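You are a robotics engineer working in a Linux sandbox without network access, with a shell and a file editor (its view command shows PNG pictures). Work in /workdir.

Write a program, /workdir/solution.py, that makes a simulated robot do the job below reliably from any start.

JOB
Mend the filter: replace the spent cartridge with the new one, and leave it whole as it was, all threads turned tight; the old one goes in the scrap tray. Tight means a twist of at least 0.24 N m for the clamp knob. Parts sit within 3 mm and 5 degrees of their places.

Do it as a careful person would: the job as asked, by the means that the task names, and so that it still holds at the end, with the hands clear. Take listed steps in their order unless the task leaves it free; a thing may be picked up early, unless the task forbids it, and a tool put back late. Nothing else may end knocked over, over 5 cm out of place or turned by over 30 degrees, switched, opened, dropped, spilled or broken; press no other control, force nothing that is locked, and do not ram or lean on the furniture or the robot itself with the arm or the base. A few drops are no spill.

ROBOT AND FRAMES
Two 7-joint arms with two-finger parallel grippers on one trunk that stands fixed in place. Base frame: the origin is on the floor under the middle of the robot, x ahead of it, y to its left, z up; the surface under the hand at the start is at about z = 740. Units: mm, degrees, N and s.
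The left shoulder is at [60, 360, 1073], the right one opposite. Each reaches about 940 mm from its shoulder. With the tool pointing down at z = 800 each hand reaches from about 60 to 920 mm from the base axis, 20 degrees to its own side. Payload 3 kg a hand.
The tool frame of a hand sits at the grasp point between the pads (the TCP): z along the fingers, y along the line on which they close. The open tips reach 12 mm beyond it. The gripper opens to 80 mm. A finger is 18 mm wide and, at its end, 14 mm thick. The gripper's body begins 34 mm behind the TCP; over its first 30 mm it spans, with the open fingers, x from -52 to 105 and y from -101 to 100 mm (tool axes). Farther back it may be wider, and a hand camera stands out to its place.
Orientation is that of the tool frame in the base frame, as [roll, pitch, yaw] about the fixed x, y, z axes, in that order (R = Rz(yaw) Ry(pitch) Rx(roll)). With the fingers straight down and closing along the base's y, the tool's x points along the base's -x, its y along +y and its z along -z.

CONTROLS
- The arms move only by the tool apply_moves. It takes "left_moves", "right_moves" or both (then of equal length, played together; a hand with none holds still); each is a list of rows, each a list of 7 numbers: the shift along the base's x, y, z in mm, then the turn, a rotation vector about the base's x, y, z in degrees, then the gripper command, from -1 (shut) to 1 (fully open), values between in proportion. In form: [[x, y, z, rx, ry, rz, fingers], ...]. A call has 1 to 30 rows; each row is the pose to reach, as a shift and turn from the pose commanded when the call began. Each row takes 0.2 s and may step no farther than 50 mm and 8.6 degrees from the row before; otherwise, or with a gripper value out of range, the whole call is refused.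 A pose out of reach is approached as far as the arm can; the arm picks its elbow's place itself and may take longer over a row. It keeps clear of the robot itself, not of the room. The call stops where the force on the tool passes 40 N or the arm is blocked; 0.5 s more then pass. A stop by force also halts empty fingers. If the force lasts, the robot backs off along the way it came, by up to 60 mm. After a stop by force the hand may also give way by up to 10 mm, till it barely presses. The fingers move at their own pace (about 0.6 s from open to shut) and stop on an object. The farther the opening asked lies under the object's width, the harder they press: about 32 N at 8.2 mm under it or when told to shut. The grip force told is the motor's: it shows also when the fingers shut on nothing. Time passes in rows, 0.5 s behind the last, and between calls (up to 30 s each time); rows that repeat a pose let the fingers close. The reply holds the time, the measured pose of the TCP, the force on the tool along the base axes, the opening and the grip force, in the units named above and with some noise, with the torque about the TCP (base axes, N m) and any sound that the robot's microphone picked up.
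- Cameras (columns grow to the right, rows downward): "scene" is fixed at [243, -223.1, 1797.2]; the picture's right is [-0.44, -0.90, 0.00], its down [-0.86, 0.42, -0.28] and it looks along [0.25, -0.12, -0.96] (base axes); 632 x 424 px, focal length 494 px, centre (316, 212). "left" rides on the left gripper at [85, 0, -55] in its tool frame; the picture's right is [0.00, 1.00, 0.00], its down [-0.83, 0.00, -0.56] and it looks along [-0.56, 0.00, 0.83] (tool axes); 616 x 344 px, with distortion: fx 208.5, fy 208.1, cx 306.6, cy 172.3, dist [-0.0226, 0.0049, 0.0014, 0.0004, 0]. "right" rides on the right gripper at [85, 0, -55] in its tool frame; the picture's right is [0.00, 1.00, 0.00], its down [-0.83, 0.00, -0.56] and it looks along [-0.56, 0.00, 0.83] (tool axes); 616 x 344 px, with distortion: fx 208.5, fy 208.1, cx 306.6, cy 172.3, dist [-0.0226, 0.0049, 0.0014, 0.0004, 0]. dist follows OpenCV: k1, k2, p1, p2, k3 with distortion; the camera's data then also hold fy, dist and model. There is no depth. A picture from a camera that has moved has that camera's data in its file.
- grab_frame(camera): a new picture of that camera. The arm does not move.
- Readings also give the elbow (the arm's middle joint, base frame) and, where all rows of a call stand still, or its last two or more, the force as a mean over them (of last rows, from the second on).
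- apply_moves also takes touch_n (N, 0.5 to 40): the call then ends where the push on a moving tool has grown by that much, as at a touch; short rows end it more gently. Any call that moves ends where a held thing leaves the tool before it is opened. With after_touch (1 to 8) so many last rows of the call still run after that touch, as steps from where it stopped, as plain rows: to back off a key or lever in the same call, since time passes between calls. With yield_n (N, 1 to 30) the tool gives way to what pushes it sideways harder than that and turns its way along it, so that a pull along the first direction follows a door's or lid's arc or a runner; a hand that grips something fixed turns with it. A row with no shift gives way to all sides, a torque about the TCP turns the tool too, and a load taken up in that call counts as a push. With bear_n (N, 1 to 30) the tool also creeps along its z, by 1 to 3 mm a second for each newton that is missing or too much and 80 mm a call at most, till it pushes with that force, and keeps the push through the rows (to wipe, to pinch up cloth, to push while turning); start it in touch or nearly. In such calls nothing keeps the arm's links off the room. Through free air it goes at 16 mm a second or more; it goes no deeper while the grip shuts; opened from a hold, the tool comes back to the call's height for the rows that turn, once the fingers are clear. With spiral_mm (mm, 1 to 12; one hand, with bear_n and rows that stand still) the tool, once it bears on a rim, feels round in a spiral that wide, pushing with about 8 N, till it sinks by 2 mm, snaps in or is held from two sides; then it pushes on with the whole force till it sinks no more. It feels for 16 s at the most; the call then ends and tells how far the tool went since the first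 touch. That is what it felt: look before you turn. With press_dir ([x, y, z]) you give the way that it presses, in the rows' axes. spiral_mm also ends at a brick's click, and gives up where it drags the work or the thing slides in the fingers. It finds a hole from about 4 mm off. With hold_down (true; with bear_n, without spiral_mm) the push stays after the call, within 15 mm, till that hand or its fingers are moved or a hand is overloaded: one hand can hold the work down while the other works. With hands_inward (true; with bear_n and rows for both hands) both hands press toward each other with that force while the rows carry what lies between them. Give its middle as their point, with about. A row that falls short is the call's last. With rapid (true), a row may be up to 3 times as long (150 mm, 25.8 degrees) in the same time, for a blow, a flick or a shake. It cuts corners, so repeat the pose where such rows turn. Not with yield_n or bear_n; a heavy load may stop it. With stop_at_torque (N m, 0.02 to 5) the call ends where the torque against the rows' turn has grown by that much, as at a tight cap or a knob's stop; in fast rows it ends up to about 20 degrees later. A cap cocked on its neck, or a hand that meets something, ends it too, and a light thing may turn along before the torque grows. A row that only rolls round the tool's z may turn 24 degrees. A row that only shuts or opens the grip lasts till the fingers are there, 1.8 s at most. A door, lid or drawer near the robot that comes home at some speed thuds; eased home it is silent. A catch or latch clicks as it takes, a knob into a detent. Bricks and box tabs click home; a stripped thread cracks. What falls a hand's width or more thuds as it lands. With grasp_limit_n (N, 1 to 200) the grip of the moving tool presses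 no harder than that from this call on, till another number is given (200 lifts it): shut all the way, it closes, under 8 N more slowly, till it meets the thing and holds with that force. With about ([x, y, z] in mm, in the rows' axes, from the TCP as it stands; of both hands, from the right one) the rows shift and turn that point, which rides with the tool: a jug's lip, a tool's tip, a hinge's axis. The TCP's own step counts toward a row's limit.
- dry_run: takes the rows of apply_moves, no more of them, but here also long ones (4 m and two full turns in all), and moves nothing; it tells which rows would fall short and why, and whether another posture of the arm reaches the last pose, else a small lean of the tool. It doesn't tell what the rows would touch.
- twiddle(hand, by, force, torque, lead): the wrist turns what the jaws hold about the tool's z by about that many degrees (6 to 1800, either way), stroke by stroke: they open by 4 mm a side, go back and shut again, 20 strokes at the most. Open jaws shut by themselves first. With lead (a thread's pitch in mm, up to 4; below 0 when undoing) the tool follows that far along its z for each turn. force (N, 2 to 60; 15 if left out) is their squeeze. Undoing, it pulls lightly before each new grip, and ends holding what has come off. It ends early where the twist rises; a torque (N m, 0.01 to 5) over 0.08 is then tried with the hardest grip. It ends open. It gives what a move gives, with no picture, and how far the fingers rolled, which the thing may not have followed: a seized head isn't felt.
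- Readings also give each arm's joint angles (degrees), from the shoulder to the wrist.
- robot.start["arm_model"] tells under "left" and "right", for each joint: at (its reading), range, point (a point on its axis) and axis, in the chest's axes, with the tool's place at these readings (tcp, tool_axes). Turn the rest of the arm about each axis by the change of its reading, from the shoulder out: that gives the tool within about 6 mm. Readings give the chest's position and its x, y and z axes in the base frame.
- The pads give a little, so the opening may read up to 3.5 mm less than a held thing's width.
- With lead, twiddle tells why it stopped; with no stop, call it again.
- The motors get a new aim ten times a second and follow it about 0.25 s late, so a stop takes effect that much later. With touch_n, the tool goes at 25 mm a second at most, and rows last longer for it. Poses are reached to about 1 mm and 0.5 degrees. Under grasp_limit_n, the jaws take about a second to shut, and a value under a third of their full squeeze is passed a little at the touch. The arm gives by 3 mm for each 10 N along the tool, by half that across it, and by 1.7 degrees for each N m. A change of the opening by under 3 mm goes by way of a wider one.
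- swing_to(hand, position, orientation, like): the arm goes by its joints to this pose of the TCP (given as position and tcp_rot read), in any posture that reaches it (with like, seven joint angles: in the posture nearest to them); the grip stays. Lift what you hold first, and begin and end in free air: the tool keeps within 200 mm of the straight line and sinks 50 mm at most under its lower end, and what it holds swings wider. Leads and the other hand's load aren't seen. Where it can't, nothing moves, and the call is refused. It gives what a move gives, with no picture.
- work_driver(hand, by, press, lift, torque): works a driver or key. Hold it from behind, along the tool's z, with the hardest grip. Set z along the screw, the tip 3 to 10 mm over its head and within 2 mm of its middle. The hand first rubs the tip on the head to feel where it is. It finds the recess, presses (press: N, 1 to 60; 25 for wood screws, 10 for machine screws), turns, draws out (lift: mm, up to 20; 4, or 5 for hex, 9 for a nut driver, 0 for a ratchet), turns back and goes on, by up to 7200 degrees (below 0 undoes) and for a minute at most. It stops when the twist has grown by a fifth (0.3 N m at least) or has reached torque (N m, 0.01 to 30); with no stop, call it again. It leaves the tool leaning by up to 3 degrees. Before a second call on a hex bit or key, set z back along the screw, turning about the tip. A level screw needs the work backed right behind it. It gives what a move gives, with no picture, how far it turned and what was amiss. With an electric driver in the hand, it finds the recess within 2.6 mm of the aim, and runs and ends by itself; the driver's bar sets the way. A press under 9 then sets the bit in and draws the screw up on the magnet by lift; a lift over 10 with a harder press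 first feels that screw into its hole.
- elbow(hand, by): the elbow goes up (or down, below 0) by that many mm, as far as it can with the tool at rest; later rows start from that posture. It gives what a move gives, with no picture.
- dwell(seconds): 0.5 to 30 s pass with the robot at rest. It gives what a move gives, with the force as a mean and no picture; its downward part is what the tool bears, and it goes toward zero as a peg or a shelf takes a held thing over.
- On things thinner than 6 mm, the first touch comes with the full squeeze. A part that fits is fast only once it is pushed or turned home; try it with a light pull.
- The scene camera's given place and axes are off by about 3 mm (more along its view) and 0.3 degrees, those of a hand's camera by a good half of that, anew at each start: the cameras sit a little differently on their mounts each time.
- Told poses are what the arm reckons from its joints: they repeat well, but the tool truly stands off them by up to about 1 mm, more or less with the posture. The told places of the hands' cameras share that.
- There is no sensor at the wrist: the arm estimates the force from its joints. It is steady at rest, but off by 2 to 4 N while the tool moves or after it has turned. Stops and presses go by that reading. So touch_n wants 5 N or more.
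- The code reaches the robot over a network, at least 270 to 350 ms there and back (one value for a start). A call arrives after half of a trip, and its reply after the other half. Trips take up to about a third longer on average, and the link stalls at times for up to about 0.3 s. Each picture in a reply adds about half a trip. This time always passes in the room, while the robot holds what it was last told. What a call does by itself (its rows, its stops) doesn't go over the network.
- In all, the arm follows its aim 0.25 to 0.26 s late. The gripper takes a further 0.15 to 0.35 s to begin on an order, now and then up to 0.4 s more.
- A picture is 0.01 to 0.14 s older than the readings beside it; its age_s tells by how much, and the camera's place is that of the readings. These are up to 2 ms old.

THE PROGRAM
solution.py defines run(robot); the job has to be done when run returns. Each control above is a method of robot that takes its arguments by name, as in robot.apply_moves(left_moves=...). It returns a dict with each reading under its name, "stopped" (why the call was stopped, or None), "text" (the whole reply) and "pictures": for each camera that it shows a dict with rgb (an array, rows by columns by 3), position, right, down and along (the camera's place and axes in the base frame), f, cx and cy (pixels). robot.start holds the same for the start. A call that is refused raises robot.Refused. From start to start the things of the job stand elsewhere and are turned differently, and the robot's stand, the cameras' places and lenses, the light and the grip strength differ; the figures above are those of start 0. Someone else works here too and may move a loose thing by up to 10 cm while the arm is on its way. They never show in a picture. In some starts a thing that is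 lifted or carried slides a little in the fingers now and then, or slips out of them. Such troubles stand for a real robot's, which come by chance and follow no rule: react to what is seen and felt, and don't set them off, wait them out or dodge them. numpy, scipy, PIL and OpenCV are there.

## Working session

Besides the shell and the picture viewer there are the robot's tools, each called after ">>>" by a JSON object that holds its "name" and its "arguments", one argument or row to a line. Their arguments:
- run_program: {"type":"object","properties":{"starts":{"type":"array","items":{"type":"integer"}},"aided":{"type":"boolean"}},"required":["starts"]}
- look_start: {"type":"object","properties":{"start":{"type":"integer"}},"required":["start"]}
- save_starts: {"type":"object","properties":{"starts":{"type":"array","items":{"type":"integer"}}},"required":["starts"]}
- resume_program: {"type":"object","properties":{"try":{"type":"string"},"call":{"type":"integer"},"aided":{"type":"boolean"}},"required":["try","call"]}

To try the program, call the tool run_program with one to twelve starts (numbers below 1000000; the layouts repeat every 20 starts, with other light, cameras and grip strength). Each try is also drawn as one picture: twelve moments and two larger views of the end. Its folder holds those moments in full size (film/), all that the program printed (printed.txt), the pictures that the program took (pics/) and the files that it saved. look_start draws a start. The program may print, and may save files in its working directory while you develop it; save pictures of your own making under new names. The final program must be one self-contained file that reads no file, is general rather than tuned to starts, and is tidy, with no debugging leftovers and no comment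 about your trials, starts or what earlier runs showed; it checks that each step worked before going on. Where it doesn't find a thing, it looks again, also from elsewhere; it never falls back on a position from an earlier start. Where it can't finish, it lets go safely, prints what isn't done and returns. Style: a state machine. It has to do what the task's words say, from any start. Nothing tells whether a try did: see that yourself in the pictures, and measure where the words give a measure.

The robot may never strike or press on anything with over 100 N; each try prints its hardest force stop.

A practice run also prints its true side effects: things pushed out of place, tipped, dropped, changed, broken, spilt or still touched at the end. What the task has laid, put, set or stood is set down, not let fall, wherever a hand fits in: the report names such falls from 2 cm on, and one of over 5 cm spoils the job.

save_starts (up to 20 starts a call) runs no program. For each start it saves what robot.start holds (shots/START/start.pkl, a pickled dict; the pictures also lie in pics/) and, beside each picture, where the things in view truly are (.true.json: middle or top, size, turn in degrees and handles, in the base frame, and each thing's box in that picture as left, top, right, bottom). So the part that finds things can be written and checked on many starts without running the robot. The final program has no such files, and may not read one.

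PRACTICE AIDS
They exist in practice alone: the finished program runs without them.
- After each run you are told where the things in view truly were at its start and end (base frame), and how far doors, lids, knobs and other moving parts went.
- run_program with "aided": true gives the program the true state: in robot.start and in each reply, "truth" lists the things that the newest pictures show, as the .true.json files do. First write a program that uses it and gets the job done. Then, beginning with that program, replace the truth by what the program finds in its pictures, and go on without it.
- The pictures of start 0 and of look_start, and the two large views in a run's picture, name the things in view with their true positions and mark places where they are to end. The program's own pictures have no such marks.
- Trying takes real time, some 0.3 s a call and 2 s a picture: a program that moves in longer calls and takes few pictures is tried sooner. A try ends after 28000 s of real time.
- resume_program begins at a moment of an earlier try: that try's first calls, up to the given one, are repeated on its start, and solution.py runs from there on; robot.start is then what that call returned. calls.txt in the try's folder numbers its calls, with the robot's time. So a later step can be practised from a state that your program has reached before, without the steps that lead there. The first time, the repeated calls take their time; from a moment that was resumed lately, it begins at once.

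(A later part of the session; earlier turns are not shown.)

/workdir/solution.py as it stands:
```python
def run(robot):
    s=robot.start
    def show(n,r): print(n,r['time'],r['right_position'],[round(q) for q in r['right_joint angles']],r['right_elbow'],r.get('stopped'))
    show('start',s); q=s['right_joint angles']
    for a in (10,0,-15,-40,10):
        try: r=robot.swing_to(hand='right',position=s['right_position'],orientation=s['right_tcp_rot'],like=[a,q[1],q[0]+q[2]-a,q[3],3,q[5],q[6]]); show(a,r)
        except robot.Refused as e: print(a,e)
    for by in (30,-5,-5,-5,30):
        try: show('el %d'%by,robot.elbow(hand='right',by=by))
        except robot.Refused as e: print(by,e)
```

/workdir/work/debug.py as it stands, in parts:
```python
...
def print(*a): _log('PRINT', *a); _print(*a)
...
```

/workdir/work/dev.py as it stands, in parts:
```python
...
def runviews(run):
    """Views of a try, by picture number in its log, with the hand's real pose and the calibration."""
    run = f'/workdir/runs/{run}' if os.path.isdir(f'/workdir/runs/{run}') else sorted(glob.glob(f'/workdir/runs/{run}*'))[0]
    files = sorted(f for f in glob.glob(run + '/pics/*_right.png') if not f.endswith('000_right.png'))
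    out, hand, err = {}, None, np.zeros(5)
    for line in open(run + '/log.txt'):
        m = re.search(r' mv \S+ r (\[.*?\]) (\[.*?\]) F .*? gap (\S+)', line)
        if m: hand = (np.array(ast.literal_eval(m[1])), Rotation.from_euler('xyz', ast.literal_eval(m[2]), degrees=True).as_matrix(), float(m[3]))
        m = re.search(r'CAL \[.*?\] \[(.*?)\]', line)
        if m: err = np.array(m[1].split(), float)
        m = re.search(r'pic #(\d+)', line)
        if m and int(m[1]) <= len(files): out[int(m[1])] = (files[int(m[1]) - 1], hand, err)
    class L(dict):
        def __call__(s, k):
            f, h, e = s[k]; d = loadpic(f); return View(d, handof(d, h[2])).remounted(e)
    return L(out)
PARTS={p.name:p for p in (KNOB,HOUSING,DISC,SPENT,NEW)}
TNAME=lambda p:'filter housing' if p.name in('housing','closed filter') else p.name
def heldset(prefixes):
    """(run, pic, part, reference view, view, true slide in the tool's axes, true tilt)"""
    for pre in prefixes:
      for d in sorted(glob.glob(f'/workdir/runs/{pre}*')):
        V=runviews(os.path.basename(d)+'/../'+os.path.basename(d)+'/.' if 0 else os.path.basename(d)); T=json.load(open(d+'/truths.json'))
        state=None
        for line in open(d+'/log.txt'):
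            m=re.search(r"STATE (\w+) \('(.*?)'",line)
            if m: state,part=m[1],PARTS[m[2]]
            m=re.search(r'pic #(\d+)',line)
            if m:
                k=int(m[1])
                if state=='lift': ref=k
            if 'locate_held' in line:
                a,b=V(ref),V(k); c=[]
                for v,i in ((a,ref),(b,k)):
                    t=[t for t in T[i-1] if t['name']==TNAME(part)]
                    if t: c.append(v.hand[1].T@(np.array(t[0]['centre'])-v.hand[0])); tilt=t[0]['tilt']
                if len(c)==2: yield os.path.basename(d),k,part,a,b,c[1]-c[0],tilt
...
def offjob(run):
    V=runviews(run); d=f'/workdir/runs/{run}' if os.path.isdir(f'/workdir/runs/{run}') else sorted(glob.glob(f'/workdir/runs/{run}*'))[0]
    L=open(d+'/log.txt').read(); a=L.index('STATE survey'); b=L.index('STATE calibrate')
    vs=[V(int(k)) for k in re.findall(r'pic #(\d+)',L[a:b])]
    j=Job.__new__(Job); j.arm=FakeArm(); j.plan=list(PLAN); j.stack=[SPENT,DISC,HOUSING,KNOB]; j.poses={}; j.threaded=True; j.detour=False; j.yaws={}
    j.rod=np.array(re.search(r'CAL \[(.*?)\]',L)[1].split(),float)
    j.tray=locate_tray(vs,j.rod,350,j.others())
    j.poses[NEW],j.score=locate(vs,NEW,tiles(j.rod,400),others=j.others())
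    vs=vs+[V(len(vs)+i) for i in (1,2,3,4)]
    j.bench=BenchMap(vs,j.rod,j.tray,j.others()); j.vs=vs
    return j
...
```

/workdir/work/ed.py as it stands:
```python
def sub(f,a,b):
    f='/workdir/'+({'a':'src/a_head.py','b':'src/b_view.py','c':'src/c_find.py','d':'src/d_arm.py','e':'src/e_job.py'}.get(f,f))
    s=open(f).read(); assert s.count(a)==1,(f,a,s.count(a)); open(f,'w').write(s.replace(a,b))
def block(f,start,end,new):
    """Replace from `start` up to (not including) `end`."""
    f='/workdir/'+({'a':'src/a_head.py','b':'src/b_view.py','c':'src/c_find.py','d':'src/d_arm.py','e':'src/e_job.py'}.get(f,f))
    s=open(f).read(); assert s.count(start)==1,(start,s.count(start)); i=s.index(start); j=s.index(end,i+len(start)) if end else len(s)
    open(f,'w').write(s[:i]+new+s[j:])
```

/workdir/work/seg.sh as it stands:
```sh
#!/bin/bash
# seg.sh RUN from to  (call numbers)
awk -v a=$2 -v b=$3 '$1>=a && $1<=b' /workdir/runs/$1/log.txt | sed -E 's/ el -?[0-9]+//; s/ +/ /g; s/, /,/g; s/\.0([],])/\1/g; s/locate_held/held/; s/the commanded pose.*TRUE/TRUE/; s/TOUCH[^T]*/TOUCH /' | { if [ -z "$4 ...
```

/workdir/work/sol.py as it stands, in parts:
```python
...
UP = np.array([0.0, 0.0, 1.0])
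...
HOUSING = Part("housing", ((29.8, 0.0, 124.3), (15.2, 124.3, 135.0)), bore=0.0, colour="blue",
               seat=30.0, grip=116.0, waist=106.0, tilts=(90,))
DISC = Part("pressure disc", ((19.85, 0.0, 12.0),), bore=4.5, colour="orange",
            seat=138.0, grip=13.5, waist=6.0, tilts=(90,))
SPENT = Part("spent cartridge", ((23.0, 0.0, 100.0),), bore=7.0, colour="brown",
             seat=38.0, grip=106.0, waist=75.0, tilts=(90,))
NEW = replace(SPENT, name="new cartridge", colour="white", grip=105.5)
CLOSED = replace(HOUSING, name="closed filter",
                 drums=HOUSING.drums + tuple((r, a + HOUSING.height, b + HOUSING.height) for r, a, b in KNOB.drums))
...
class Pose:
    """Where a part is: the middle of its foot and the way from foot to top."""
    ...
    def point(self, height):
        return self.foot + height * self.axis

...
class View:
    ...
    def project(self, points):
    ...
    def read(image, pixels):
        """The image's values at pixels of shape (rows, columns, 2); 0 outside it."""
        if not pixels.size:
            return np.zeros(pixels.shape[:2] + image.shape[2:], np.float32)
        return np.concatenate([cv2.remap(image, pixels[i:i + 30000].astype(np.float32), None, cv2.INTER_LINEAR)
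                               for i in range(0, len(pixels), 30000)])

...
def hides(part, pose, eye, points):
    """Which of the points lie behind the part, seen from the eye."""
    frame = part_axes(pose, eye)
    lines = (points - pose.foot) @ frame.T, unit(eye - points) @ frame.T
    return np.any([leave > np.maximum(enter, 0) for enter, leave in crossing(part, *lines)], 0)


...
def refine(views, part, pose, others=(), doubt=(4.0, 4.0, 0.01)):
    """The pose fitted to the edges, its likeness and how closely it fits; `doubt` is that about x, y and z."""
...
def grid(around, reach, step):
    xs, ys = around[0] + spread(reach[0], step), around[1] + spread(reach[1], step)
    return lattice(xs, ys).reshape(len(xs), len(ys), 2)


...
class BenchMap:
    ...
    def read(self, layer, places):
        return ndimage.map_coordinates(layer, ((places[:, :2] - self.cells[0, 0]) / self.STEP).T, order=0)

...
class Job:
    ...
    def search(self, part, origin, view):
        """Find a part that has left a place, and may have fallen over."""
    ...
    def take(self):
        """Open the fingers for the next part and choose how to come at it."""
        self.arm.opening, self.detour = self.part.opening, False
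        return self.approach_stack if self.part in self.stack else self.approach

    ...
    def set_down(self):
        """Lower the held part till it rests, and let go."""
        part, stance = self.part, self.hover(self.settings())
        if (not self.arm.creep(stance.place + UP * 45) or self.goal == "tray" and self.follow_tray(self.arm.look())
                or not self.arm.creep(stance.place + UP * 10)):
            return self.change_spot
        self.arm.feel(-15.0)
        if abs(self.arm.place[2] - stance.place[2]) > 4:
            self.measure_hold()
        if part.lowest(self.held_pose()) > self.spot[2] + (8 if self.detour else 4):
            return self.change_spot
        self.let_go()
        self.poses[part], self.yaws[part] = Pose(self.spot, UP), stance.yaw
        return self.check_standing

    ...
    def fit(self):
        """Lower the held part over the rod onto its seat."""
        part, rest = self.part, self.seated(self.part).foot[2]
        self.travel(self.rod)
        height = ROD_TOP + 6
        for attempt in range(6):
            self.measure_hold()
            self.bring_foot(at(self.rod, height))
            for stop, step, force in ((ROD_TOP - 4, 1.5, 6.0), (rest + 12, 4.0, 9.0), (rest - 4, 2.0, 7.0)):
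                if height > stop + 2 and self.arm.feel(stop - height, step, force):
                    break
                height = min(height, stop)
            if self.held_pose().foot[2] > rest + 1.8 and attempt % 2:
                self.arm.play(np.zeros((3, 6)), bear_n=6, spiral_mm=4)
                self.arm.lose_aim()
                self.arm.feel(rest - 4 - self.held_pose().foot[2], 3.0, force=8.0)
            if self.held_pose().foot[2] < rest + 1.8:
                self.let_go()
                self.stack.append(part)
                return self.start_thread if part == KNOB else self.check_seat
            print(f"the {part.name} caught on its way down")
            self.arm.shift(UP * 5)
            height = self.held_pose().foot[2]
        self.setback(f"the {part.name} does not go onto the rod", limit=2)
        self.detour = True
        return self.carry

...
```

View /workdir/work/m.png

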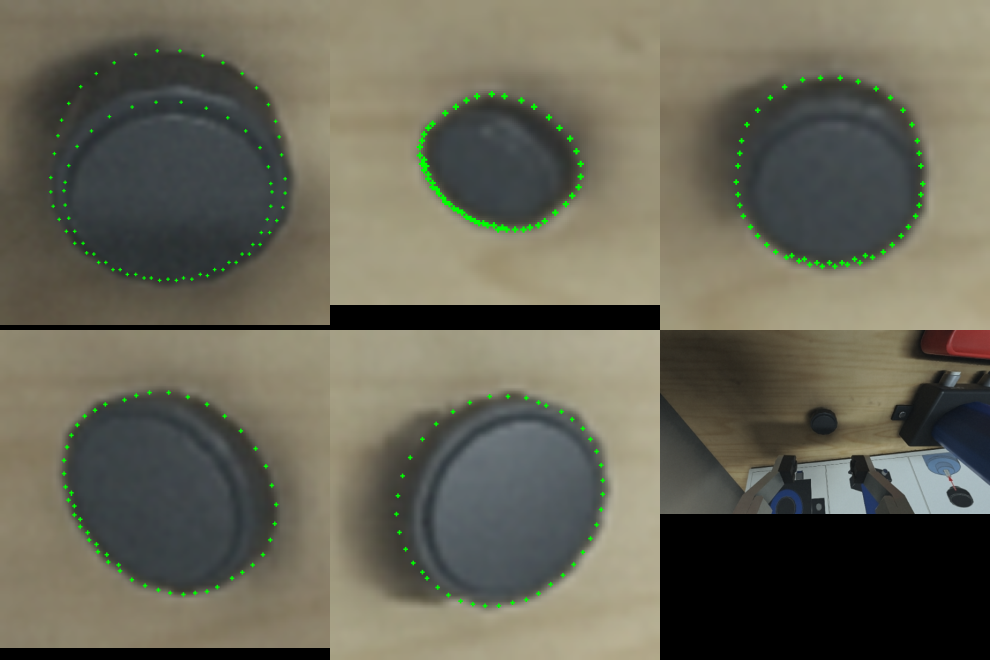

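```bash
cd /workdir/work && cat > c1.py <<'EOF'
from dev import *
import collections
runs={}
for d in sorted(glob.glob('/workdir/runs/0*')):
    if os.path.exists(d+'/truths.json') and len(json.load(open(d+'/truths.json')))>=len(runs.get(d.split('start')[1],(0,[]))[1])*0.7: runs[d.split('start')[1]]=(d,json.load(open(d+'/truths.json')))
D=collections.defaultdict(list)
ang=np.arange(10)*np.pi/5; ring=np.c_[np.cos(ang),np.sin(ang),0*ang]
for s,(d,T) in runs.items():
    V=runviews(os.path.basename(d))
    for k in V:
        if k>len(T): continue
        v=V(k); D['woodabs'].append([*v.wood,int(s),k]); items=[]
        for t in T[k-1]:
            for p in PARTS.values():
                if t['name']==TNAME(p) and t.get('tilt',0)<5: items.append((p,Pose(np.array(t['centre'])-UP*p.height/2,UP)))
        def take(name,pts,me):
            ok=v.read(v.clear,v.project(pts)[None])[0]>0.99
            for q,pq in items:
                if q!=me: ok&=~hides(q,pq,v.eye,pts)
            if ok.sum()>=6: D[name].append([*(np.median(v.read(v.chroma,v.project(pts[ok])[None])[0],0)-v.wood),int(s),k])
        hs=[pq for q,pq in items if q==HOUSING]
        for p,pose in items:
            if p in(SPENT,NEW,DISC) and hs and np.linalg.norm(hs[0].foot[:2]-pose.foot[:2])<10: continue
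            if np.linalg.norm(pose.point(p.grip)-v.hand[0])<15: continue
            take(p.name+' top',pose.point(p.height)+0.7*p.radius*ring,p)
            if p.height>50: take(p.name+' side',pose.point(np.linspace(.1,.7,10)[:,None]*p.height),p)
        for t in T[k-1]:
            if t['name']=='scrap tray' and 'top' in t: take('tray',np.array(t['top'])+25*UP+35*ring,None)
pickle.dump(dict(D),open('col.pkl','wb'))
EOF
python3 c1.py; cat > c2.py <<'EOF'
import pickle,numpy as np
np.set_printoptions(precision=2,suppress=True,linewidth=200)
D=pickle.load(open('col.pkl','rb'))
for n,a in sorted(D.items()):
    a=np.array(a); P=lambda x:np.percentile(x,[0.5,5,50,95,99.5])
    print('%-20s'%n,len(a),len(set(a[:,3])),'r',P(a[:,0]),'b',P(a[:,1]),'r-b',P(a[:,0]-a[:,1]),'l',P(a[:,2]))
import matplotlib; matplotlib.use('Agg'); import matplotlib.pyplot as plt
f,ax=plt.subplots(1,2,figsize=(13,6.5))
for n,a in sorted(D.items()):
    a=np.array(a)
    if n!='woodabs': ax[0].plot(a[:,0],a[:,1],'.',ms=3,label=n); ax[1].plot(a[:,0]-a[:,1],a[:,2],'.',ms=3)
ax[0].legend(markerscale=4); ax[0].grid(); ax[1].grid(); plt.tight_layout(); plt.savefig('m.png',dpi=90)
EOF
python3 c2.py
```

```text
clamp knob top       1116 40 r [-0.2  -0.16 -0.1  -0.05 -0.02] b [0.11 0.18 0.25 0.29 0.33] r-b [-0.53 -0.45 -0.36 -0.23 -0.15] l [-1.83 -1.69 -1.16 -0.84 -0.63]
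housing side         963 40 r [-0.67 -0.55 -0.32 -0.13 -0.06] b [0.29 0.44 0.68 0.85 0.91] r-b [-1.57 -1.39 -0.99 -0.58 -0.38] l [-1.66 -1.5  -1.16 -0.85 -0.53]
housing top          917 40 r [-0.68 -0.61 -0.44 -0.24 -0.07] b [0.24 0.51 0.77 0.88 0.91] r-b [-1.59 -1.49 -1.2  -0.75 -0.34] l [-1.86 -1.74 -1.1  -0.46 -0.18]
new cartridge side   1069 40 r [-0.3  -0.13 -0.03  0.08  0.11] b [-0.02  0.02  0.14  0.26  0.66] r-b [-0.96 -0.38 -0.16  0.06  0.13] l [-2.1  -1.07 -0.67  0.13  0.25]
new cartridge top    818 40 r [-0.46 -0.16 -0.12 -0.09 -0.06] b [0.18 0.21 0.25 0.29 0.8 ] r-b [-1.26 -0.44 -0.38 -0.3  -0.24] l [-1.44 -0.43  0.19  0.28  0.39]
pressure disc top    515 33 r [-0.01  0.28  0.5   0.61  0.63] b [-0.86 -0.78 -0.55 -0.18  0.18] r-b [-0.19  0.54  1.06  1.24  1.32] l [-1.34 -1.11 -0.59 -0.24 -0.14]
spent cartridge side 639 36 r [-0.37  0.11  0.26  0.33  0.35] b [-0.12 -0.09 -0.01  0.08  0.73] r-b [-1.1   0.09  0.27  0.41  0.47] l [-1.86 -1.7  -1.46 -0.99 -0.39]
spent cartridge top  461 33 r [-0.42  0.04  0.1   0.14  0.16] b [-0.15 -0.13 -0.1  -0.04  0.77] r-b [-1.19  0.09  0.19  0.27  0.29] l [-1.22 -0.91 -0.62 -0.23 -0.07]
tray                 1112 40 r [0.3  0.51 0.75 0.95 1.03] b [0.12 0.15 0.19 0.24 0.27] r-b [0.04 0.27 0.56 0.8  0.88] l [-1.8  -1.66 -1.41 -0.93 -0.51]
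woodabs              1909 40 r [0.05 0.11 0.14 0.19 0.22] b [-0.38 -0.35 -0.31 -0.26 -0.22] r-b [0.29 0.38 0.44 0.52 0.58] l [4.73 4.98 5.16 5.31 5.37]Traceback (most recent call last):
  File "/workdir/work/c2.py", line 7, in <module>
    import matplotlib; matplotlib.use('Agg'); import matplotlib.pyplot as plt
    ^^^^^^^^^^^^^^^^^
ModuleNotFoundError: No module named 'matplotlib'
```

```bash
cd /workdir/work && cat > e24.py <<'EOF'
from ed import *
block('b','''        """For each colour's name''','''    def edge_support''','''        """For each colour's name, how well each pixel shows it, from 0 to 1; the bench sets the white balance."""
        def ramp(value, none, full):
            return np.clip((value - none) / (full - none), 0, 1).astype(np.float32)

        red, blue, light = np.moveaxis(self.chroma - self.wood, -1, 0)
        cool, purple = blue - red, red + 2 * blue
        grey = ramp(cool, 0.08, 0.2) * ramp(cool, 0.75, 0.6)
        return {
            "blue": ramp(cool, 0.48, 0.6),
            "red": ramp(red, 0.16, 0.31) * ramp(purple, 0.38, 0.63),
            "orange": ramp(red, 0.15, 0.3) * ramp(purple, 0.45, 0.15),
            "brown": ramp(red, 0.0, 0.06) * ramp(purple, 0.68, 0.38) * ramp(light, -0.15, -0.35),
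            "white": grey * ramp(light, -1.0, -0.6),
            "black": grey * ramp(light, -0.4, -0.75),
            "wood": ramp(cool, 0.23, 0.13) * ramp(abs(red - 0.03), 0.2, 0.12) * ramp(blue, -0.45, -0.3)
            * ramp(light, -1.3, -1.0),
        }

''')
EOF
python3 e24.py; cat > c3.py <<'EOF'
# replay of every confirm / seat check / filter sighting with the present code
from dev import *
import collections
runs={}
for d in sorted(glob.glob('/workdir/runs/01*')):
    if os.path.exists(d+'/truths.json') and len(json.load(open(d+'/truths.json')))>=len(runs.get(d.split('start')[1],(0,[]))[1])*0.7: runs[d.split('start')[1]]=(d,json.load(open(d+'/truths.json')))
D=collections.defaultdict(list)
for s,(d,T) in runs.items():
    V=runviews(os.path.basename(d)); state=part=None
    for line in open(d+'/log.txt'):
        m=re.search(r"STATE (\w+) \('(.*?)'",line)
        if m: state,part=m[1],PARTS[m[2]]
        m=re.search(r'pic #(\d+)',line)
        if not m or int(m[1]) not in V: continue
        k=int(m[1]); p=CLOSED if state in('survey','calibrate') else part
        if state not in ('survey','calibrate','approach','check_standing','check_seat','tighten'): continue
        t=[t for t in T[k-1] if t['name']==TNAME(p) and t['tilt']<4]
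        if not t: continue
        pose=Pose(np.array(t[0]['centre'])-UP*(67.5 if p==CLOSED else p.height/2),UP)
        f,sc,sh=refine([V(k)],p,pose)
        D[state,p.name].append((round(float(sc),2),os.path.basename(d).replace('_start','s'),k))
for k,v in sorted(D.items()): v.sort(); print(k,len(v),'med',v[len(v)//2][0],v[:3])
EOF
python3 c3.py | tr -d "',"
```

```text
(approach clamp knob) 48 med 0.77 [(0.53 016s24 36) (0.54 017s27 58) (0.54 017s28 13)]
(approach housing) 32 med 0.75 [(0.7 016s24 31) (0.7 017s27 16) (0.7 019s39 39)]
(approach new cartridge) 38 med 0.78 [(0.66 016s20 27) (0.66 019s34 46) (0.68 015s0 53)]
(approach pressure disc) 47 med 0.87 [(0.52 016s20 36) (0.69 015s0 26) (0.69 015s1 60)]
(approach spent cartridge) 6 med 0.73 [(0.69 019s38 37) (0.71 019s38 36) (0.72 015s19 76)]
(calibrate closed filter) 160 med 0.69 [(0.51 011s14 5) (0.51 015s19 4) (0.52 010s8 4)]
(check_seat housing) 21 med 0.78 [(0.68 011s9 34) (0.73 016s20 44) (0.73 016s24 34)]
(check_seat new cartridge) 27 med 0.82 [(0.73 011s9 24) (0.76 019s38 47) (0.77 011s15 24)]
(check_seat pressure disc) 28 med 0.73 [(0.68 019s33 61) (0.7 011s15 30) (0.7 015s19 117)]
(check_standing clamp knob) 63 med 0.8 [(0.0 019s36 10) (0.0 019s36 11) (0.0 019s36 20)]
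(check_standing housing) 16 med 0.74 [(0.68 019s34 19) (0.68 019s39 43) (0.69 019s33 38)]
(check_standing new cartridge) 8 med 0.77 [(0.64 019s34 43) (0.69 015s19 98) (0.75 019s34 44)]
(check_standing pressure disc) 24 med 0.86 [(0.62 016s20 15) (0.7 015s0 29) (0.73 016s25 15)]
(check_standing spent cartridge) 23 med 0.72 [(0.63 019s34 26) (0.66 016s20 19) (0.67 015s0 42)]
(survey closed filter) 80 med 0.75 [(0.68 019s36 2) (0.69 010s2 2) (0.69 010s3 1)]
(tighten clamp knob) 33 med 0.7 [(0.64 010s8 39) (0.64 011s9 39) (0.65 011s15 40)]
```

```bash
cd /workdir && for r in 33 38; do n=$(grep "no longer free" runs/019_start$r/log.txt | head -1| awk '{print $1}'); W=170 work/seg.sh 019_start$r $((n-6)) $((n)) | grep -v "locate [a-z]"; echo; done; grep -h "locate_tray" runs/01[5-9]*/log.txt | grep -c None; grep -h "locate_tray" runs/01[5-9]*/log.txt | wc -l
```

```text
229 582.5 mv 2 r [539.9,-134.8,907.5] [180,0,180] F [0.2,1.1,-1.8] gap 60.8 0.1 
229 582.5 STATE grip ('spent cartridge','tray')
230 584.5 mv 6 r [539.3,-134.3,883] [180,0,180] F [-0.5,-1.9,1.1] gap 60.8 0.1 
231 586.4 mv 1 r [539.5,-134.4,883.2] [180,0,180] F [0,-1.9,0.7] gap 45.2 42.3 
231 586.4 STATE lift ('spent cartridge','tray')
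232 586.4 pic #42 
233 590.5 mv 14 r [539.7,-134.5,1049.3] [180,0,180] F [-0.7,-2.3,-1] gap 44.9 40.0 TRUE [540,-135,993] foot 943.0 tilt 0
233 590.5 STATE carry_to_tray ('spent cartridge','tray')
234 592.5 mv 6 r [531.4,-305.2,1050] [180,0,179.9] F [-0.1,-2,0.8] gap 44.9 39.8 TRUE [532,-306,993] foot 943.0 tilt 0
235 592.5 pic #43 
235 592.5 held spent cartridge foot [ -0.22 -0.4 106.84] swing -0.1 roll 0.2 same 0 centre [ 531.6 -305.25 993. ] TRUE [532,-305,993] foot 943.0 tilt 0 
235 592.5 locate_tray (array([ 507.6 ,-309.62]),0) [([506,-308,744],92.0)] 
235 592.5 PRINT the place for the spent cartridge is no longer free
235 592.5 STATE carry_to_tray ('spent cartridge','tray')

192 414.5 mv 5 r [546.5,-432.9,869.7] [179.8,-0.1,-180] F [-0.7,1.4,0] gap 60.9 0.1 
192 414.5 STATE grip ('spent cartridge','tray')
193 416.3 mv 5 r [546.7,-432.7,850.2] [179.8,-0.1,-180] F [1,-0.2,0.1] gap 60.9 0.1 
194 418.4 mv 1 r [546.7,-432.7,850.3] [179.8,-0.1,-180] F [1.1,-0.6,-0.2] gap 45.1 34.2 
194 418.4 STATE lift ('spent cartridge','tray')
195 418.4 pic #38 
195 418.4 STATE carry_to_tray ('spent cartridge','tray')
196 421.3 mv 8 r [546.1,-433.2,1051.2] [179.8,-0.1,-180] F [0.7,-1.3,-2.6] gap 45.1 34.2 TRUE [546,-433,995] foot 945.0 tilt 0
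197 422.3 mv 1 r [547.4,-426.9,1052] [179.8,-0.1,-180] F [0.6,-0.1,-0.7] gap 45.1 34.0 TRUE [547,-427,996] foot 945.0 tilt 0
198 422.3 pic #39 
198 422.3 held spent cartridge foot [ 0. 0. 106.3] swing 0.0 roll 0.0 same 1 centre [ 547.5 -426.92 995.65] TRUE [547,-427,996] foot 945.0 tilt 0 
198 422.3 locate_tray (array([ 532.13,-441.68]),0) [([530,-440,744],90.0)] 
198 422.3 PRINT the place for the spent cartridge is no longer free
198 422.3 STATE carry_to_tray ('spent cartridge','tray')

37
203
```

```bash
cd /workdir && wc -l src/*.py && cat build.sh && cat src/a_head.py src/b_view.py
```

```text
   80 src/a_head.py
  288 src/b_view.py
  214 src/c_find.py
  146 src/d_arm.py
  108 src/dd_room.py
  616 src/e_job.py
 1452 total
#!/bin/bash
cd /workdir
if [ "$1" = final ]; then cat src/*.py > solution.py; else cat src/*.py work/debug.py $1 > solution.py; fi
python3 -c "import solution" && date
"""Change the cartridge of the bench water filter.

From the base up, the filter's tie rod carries cartridge, pressure disc, housing
and clamp knob. The right hand takes the stack apart, puts the spent cartridge
in the scrap tray, rebuilds the stack round the new one and tightens the knob.
Units are mm, degrees and N, in the base frame.
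"""
from collections import Counter, defaultdict
from contextlib import suppress
from copy import copy
from dataclasses import dataclass, replace
from functools import cached_property
from itertools import chain, islice, product

import cv2
import numpy as np
from scipy import ndimage
from scipy.spatial.transform import Rotation

UP = np.array([0.0, 0.0, 1.0])
BENCH = 740.0


@dataclass(frozen=True)
class Part:
    """A round part, described along its axis from its foot up."""
    name: str
    drums: tuple    # (radius, from, to) of each of its cylinders
    bore: float     # radius of the countersunk hole at both ends; 0 if the ends differ
    colour: str
    seat: float     # height of its foot over the bench when it is fitted
    grip: float     # height of the TCP over its foot when it is held
    waist: float    # height at which a leaning hand can hold it with the palm clear
    tilts: tuple    # of its axis, in the ways that it can lie after a fall

    @property
    def radius(self):
        return max(drum[0] for drum in self.drums)

    @property
    def height(self):
        return self.drums[-1][2]

    @property
    def opening(self):
        """The gap of the fingers as they come and go."""
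        return 2 * self.radius + 15

    def middle(self, pose):
        return pose.point(self.height / 2)

    def sag(self, axis):
        """How far its lowest point is under its middle when its axis points that way."""
        return max(radius * np.hypot(*axis[:2]) - (end - self.height / 2) * axis[2]
                   for radius, *ends in self.drums for end in ends)

    def lowest(self, pose):
        """The least z of any of its points."""
        return self.middle(pose)[2] - self.sag(pose.axis)


KNOB = Part("clamp knob", ((9.0, 0.0, 8.2), (17.6, 8.2, 19.8), (15.4, 19.8, 22.0)), bore=0.0, colour="black",
            seat=165.0, grip=16.0, waist=14.0, tilts=(44, 90, 180))
HOUSING = Part("housing", ((29.8, 0.0, 124.3), (15.2, 124.3, 135.0)), bore=0.0, colour="blue",
               seat=30.0, grip=116.0, waist=106.0, tilts=(90,))
DISC = Part("pressure disc", ((19.85, 0.0, 12.0),), bore=4.5, colour="orange",
            seat=138.0, grip=13.5, waist=6.0, tilts=(90,))
SPENT = Part("spent cartridge", ((23.0, 0.0, 100.0),), bore=7.0, colour="brown",
             seat=38.0, grip=106.0, waist=75.0, tilts=(90,))
NEW = replace(SPENT, name="new cartridge", colour="white", grip=105.5)
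CLOSED = replace(HOUSING, name="closed filter",
                 drums=HOUSING.drums + tuple((r, a + HOUSING.height, b + HOUSING.height) for r, a, b in KNOB.drums))

ROD_TOP = BENCH + 177.0
KNOB_REST = ROD_TOP - 5.0     # the foot of the knob as it rests on the thread's start
PITCH = 1.25
TRAY_SIZE = np.array([150.0, 100.0])
TRAY_RIM = BENCH + 35.0
TRAY_FLOOR = BENCH + 4.0


# ---------------------------------------------------------------- geometry

def turn(vector):
    """Rotation matrix of a rotation vector."""
    return Rotation.from_rotvec(vector, degrees=True).as_matrix()


def unit(vector):
    return vector / (np.linalg.norm(vector, axis=-1, keepdims=True) + 1e-12)


def downward(yaw=0.0, lean=0.0):
    """Tool axes with the fingers down: at yaw 0 the camera is on the robot's side, and a lean raises it."""
    return turn(UP * yaw) @ np.diag([-1.0, 1.0, -1.0]) @ turn([0.0, lean, 0.0])


def tilt(axis):
    return np.degrees(np.arccos(np.clip(axis[2], -1.0, 1.0)))


def heading(way):
    return np.degrees(np.arctan2(way[1], way[0]))


def at(xy, z):
    return np.array([xy[0], xy[1], z], float)


def lattice(*axes):
    """Every combination of the given values, one a row."""
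    return np.stack(np.meshgrid(*axes, indexing="ij"), -1).reshape(-1, len(axes))


def spread(reach, step):
    return np.arange(-(reach // step), reach // step + 1) * float(step)


@dataclass
class Pose:
    """Where a part is: the middle of its foot and the way from foot to top."""
    foot: np.ndarray
    axis: np.ndarray

    def point(self, height):
        return self.foot + height * self.axis

    def carried(self, place, axes):
        """This pose, given in the tool's axes, with the tool at the given pose."""
        return Pose(place + axes @ self.foot, axes @ self.axis)

    def held(self, place, axes):
        """This pose in the axes of a tool at the given pose."""
        return Pose((self.foot - place) @ axes, self.axis @ axes)


# ---------------------------------------------------------------- pictures

def camera_axes(picture):
    return np.array([picture["right"], picture["down"], picture["along"]], float)


class View:
    """A picture with its camera; `hand` (place, axes, opening) masks the fingers in it."""

    def __init__(self, picture, hand):
        self.rgb = picture["rgb"].astype(np.float32)
        self.eye = np.array(picture["position"], float)
        self.axes = camera_axes(picture)
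        self.focal = np.array([picture["f"], picture.get("fy", picture["f"])])
        self.centre = np.array([picture["cx"], picture["cy"]], float)
        self.dist = np.array(picture.get("dist", np.zeros(5)), float)
        self.hand = hand
        self.clear = np.zeros(self.rgb.shape[:2], np.float32)
        self.clear[3:-5, 3:-3] = 1.0
        self._mask_fingers(*hand)

    def remounted(self, error):
        """The view with its camera moved by error[:3] in the tool's axes, its centre by error[3:] pixels."""
        view = copy(self)
        view.eye, view.centre = self.eye + self.hand[1] @ error[:3], self.centre + error[3:]
        return view

    def _mask_fingers(self, place, axes, gap):
        tip = list(product((-10, 10), (-0.5, 16), (-12, 13)))
        shank = list(product((-11, 11), (3, 18), (-10,))) + list(product((-13, 13), (6, 42), (-40,)))
        for side, corners in product((-1, 1), (tip, shank)):
            self.blot(place + (np.array(corners, float) + [0, gap / 2, 0]) * [1, side, 1] @ axes.T)

    def blot(self, points):
        """Disregard the part of the picture that the points span."""
        cv2.fillConvexPoly(self.clear, cv2.convexHull(self.project(points).round().astype(np.int32)), 0.0)

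    def project(self, points):
        local = (points - self.eye) @ self.axes.T
        depth = np.maximum(local[..., 2], 1.0)
        x, y = np.clip(local[..., 0] / depth, -3, 3), np.clip(local[..., 1] / depth, -3, 3)
        k1, k2, p1, p2, k3 = self.dist
        r2 = np.minimum(x * x + y * y, 4.0)
        gain = 1 + r2 * (k1 + r2 * (k2 + r2 * k3))
        bent = np.stack([x * gain + 2 * p1 * x * y + p2 * (r2 + 2 * x * x),
                         y * gain + 2 * p2 * x * y + p1 * (r2 + 2 * y * y)], -1)
        return bent * self.focal + self.centre

    @staticmethod
    def read(image, pixels):
        """The image's values at pixels of shape (rows, columns, 2); 0 outside it."""
        if not pixels.size:
            return np.zeros(pixels.shape[:2] + image.shape[2:], np.float32)
        return np.concatenate([cv2.remap(image, pixels[i:i + 30000].astype(np.float32), None, cv2.INTER_LINEAR)
                               for i in range(0, len(pixels), 30000)])

    @cached_property
    def tones(self):
        """Brightness and two colour differences."""
        mix = np.array([[0.33, 0.34, 0.33], [0.7, -0.7, 0.0], [0.5, 0.5, -1.0]], np.float32)
        return cv2.GaussianBlur(self.rgb, (0, 0), 0.7) @ mix.T

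    @cached_property
    def level(self):
        """The step in tone, per pixel, that counts as a clear edge at each place."""
        return 1.5 + 0.03 * cv2.GaussianBlur(self.tones[..., 0], (0, 0), 2.0)

    @cached_property
    def slopes(self):
        gx = cv2.Scharr(self.tones, cv2.CV_32F, 1, 0) / 32
        gy = cv2.Scharr(self.tones, cv2.CV_32F, 0, 1) / 32
        products = np.stack([(gx * gx).sum(-1), (gx * gy).sum(-1), (gy * gy).sum(-1)], -1)
        return products / self.level[..., None] ** 2

    @cached_property
    def chroma(self):
        """Logs of red over green, of blue over green, and of green."""
        logs = np.log(cv2.GaussianBlur(self.rgb, (0, 0), 0.9) + 4)
        return np.dstack([logs[..., 0] - logs[..., 1], logs[..., 2] - logs[..., 1], logs[..., 1]])

    @cached_property
    def wood(self):
        """The chroma of the bench top, the brightest warm surface of any size."""
        red, blue, light = self.chroma[::4, ::4].reshape(-1, 3).T
        merit = np.clip(red - blue, 0, 0.45) * np.exp(light) * (red < 0.35)
        return np.median(np.c_[red, blue, light][merit >= np.percentile(merit, 88)], 0)

    @cached_property
    def colours(self):
        """For each colour's name, how well each pixel shows it, from 0 to 1; the bench sets the white balance."""
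        def ramp(value, none, full):
            return np.clip((value - none) / (full - none), 0, 1).astype(np.float32)

        red, blue, light = np.moveaxis(self.chroma - self.wood, -1, 0)
        cool, purple = blue - red, red + 2 * blue
        grey = ramp(cool, 0.08, 0.2) * ramp(cool, 0.75, 0.6)
        return {
            "blue": ramp(cool, 0.48, 0.6),
            "red": ramp(red, 0.16, 0.31) * ramp(purple, 0.38, 0.63),
            "orange": ramp(red, 0.15, 0.3) * ramp(purple, 0.45, 0.15),
            "brown": ramp(red, 0.0, 0.06) * ramp(purple, 0.68, 0.38) * ramp(light, -0.15, -0.35),
            "white": grey * ramp(light, -1.0, -0.6),
            "black": grey * ramp(light, -0.4, -0.75),
            "wood": ramp(cool, 0.23, 0.13) * ramp(abs(red - 0.03), 0.2, 0.12) * ramp(blue, -0.45, -0.3)
            * ramp(light, -1.3, -1.0),
        }

    def edge_support(self, pixels, normals):
        """From 0 to 1: how clearly an edge runs across each normal."""
        xx, xy, yy = np.moveaxis(self.read(self.slopes, pixels), -1, 0)
        nx, ny = normals[..., 0], normals[..., 1]
        across = xx * nx * nx + 2 * xy * nx * ny + yy * ny * ny
        strength = np.maximum(across - 4 * (xx + yy - across), 0)
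        return strength / (strength + 1)

    def nearest_edges(self, pixels, normals, reach):
        """Way along each normal to the edge near it, in pixels, and that edge's weight."""
        steps = spread(reach + 0.75, 0.25)
        profile = self.read(self.tones, pixels[:, None] + steps[:, None] * normals[:, None])
        slope = ndimage.gaussian_filter1d(profile, 2.0, axis=1, order=1, mode="nearest")
        slope = 4 * np.linalg.norm(slope, axis=-1) / (self.read(self.level, pixels[:, None]) + 1e-3)
        before, here, after = slope[:, :-2], slope[:, 1:-1], slope[:, 2:]
        peaks = (here > before) & (here >= after)
        merit = peaks * here / (here + 2) * np.exp(-(steps[1:-1] / reach) ** 2)
        best = np.arange(len(pixels)), merit.argmax(1)
        bend = np.minimum(before[best] - 2 * here[best] + after[best], -1e-6)
        way = steps[1:-1][best[1]] + 0.125 * np.clip((before[best] - after[best]) / bend, -1, 1)
        support = self.edge_support((pixels + way[:, None] * normals)[None], normals)[0]
        return way, support * peaks[best]


def crossing(part, starts, ways):
    """For lines in the part's own axes: where each enters and leaves each drum."""
    a = (ways[:, :2] ** 2).sum(1) + 1e-9
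    b = (starts[:, :2] * ways[:, :2]).sum(1)
    rise = np.where(np.abs(ways[:, 2]) < 1e-6, 1e-6, ways[:, 2])
    for radius, low, high in part.drums:
        root = np.sqrt(np.maximum(b * b - a * ((starts[:, :2] ** 2).sum(1) - (radius - 0.1) ** 2), 0))
        ends = np.sort([(low + 0.1 - starts[:, 2]) / rise, (high - 0.1 - starts[:, 2]) / rise], 0)
        yield np.maximum((-b - root) / a, ends[0]), np.minimum((-b + root) / a, ends[1])


def part_axes(pose, eye):
    """Rows: toward the eye, sideways, and along the part."""
    side = unit(np.cross(pose.axis, eye - pose.foot + 1e-6))
    return np.array([np.cross(side, pose.axis), side, pose.axis])


def hides(part, pose, eye, points):
    """Which of the points lie behind the part, seen from the eye."""
    frame = part_axes(pose, eye)
    lines = (points - pose.foot) @ frame.T, unit(eye - points) @ frame.T
    return np.any([leave > np.maximum(enter, 0) for enter, leave in crossing(part, *lines)], 0)


def outline(part, pose, eye):
    """Points on the part's rims and flanks, the edges' directions there, and which can be seen."""
    frame = part_axes(pose, eye)
    distance, _, eye_height = frame @ (eye - pose.foot)
    points, runs, shown = [], [], []

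    def arc(radius, height, start, end, count, visible):
        angle = start + (end - start) * (np.arange(count) + 0.5) / count
        points.append(np.c_[radius * np.cos(angle), radius * np.sin(angle), np.full(count, height)])
        runs.append(np.c_[-np.sin(angle), np.cos(angle), np.zeros(count)])
        shown.append(np.full(count, visible))

    for radius, low, high in part.drums:
        half = np.arccos(min(radius / distance, 1.0))
        for height, facing in ((low, eye_height < low), (high, eye_height > high)):
            crisp = not facing or part in (NEW, SPENT)
            arc(radius, height, -half, half, int(radius * 0.8), half > 0.2 and crisp)
            arc(radius, height, half, 2 * np.pi - half, int(radius * 1.4), facing)
        heights = np.arange(low + 2, high, 5.0)
        for angle in (-half, half):
            points.append(np.outer(heights, UP) + [radius * np.cos(angle), radius * np.sin(angle), 0])
            runs.append(np.tile(UP, (len(heights), 1)))
            shown.append(np.full(len(heights), half > 0.5))
    sunk = 0.2 * part.bore
    height = part.height - sunk if eye_height > part.height / 2 else sunk
    arc(part.bore, height, 0, 2 * np.pi, 14, False)
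    points, runs = pose.foot + np.concatenate(points) @ frame, np.concatenate(runs) @ frame
    shown = np.concatenate(shown) & ~hides(part, pose, eye, points)
    if part.colour == "black" and np.linalg.norm(eye - pose.foot) > 200:    # from afar only its silhouette shows
        behind, aside = 2 * points - eye, 1.5 * unit(np.cross(runs, eye - points))
        shown &= ~(hides(part, pose, eye, behind + aside) & hides(part, pose, eye, behind - aside))
    shown[-14:] = part.bore > 0 and abs(eye_height - part.height / 2) > part.height / 2 + 0.5 * distance
    return points, runs, shown


def trace(view, part, pose, others=()):
    """The part's outline in a view: points, pixels, normals, and which of them are in plain sight."""
    points, runs, shown = outline(part, pose, view.eye)
    pixels = view.project(points)
    normals = unit(view.project(points + 0.1 * runs) - pixels)[:, ::-1] * [1, -1]
    shown &= view.read(view.clear, pixels[None])[0] > 0.99
    for other, other_pose in others:
        shown &= ~hides(other, other_pose, view.eye, points)
    return points, pixels, normals, shown


def fit_edges(model, guess, doubt, reaches=(3.0, 2.0, 1.5, 1.5)):
    """Adjust numbers till outlines lie on edges; returns them with the share of outline matched.

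    model(numbers) lists (view, part, pose, others in front); doubt is the guess's spread.
    """
    guess = np.array(guess, float)
    numbers, prior, share = guess.copy(), np.diag(1 / np.square(doubt)), 0.0
    for reach in reaches:
        nudged = [model(numbers + 0.01 * step) for step in np.eye(len(numbers))]
        slopes, ways, weights = [], [], []
        for i, (view, part, pose, others) in enumerate(model(numbers)):
            _, pixels, normals, shown = trace(view, part, pose, others)
            if shown.sum() < 8:
                continue
            moved = [v.project(outline(q, p, v.eye)[0]) for v, q, p, _ in (n[i] for n in nudged)]
            slopes.append(((np.array(moved) - pixels) * normals).sum(-1).T[shown] / 0.01)
            way, weight = view.nearest_edges(pixels[shown], normals[shown], reach)
            ways.append(way)
            weights.append(weight)
        if not ways:
            return numbers, 0.0
        slopes, ways, weights = map(np.concatenate, (slopes, ways, weights))
        change = np.zeros(len(numbers))
        for scale in (reach, reach / 2, reach / 4, reach / 4):
            trust = 2 * weights / (1 + ((ways - slopes @ change) / scale) ** 2) ** 2
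            change = np.linalg.solve((slopes.T * trust) @ slopes + prior,
                                     (slopes.T * trust) @ ways + prior @ (guess - numbers))
        numbers += change
        share = np.mean(weights * np.exp(-((ways - slopes @ change) / 1.2) ** 2))
    return numbers, share
```

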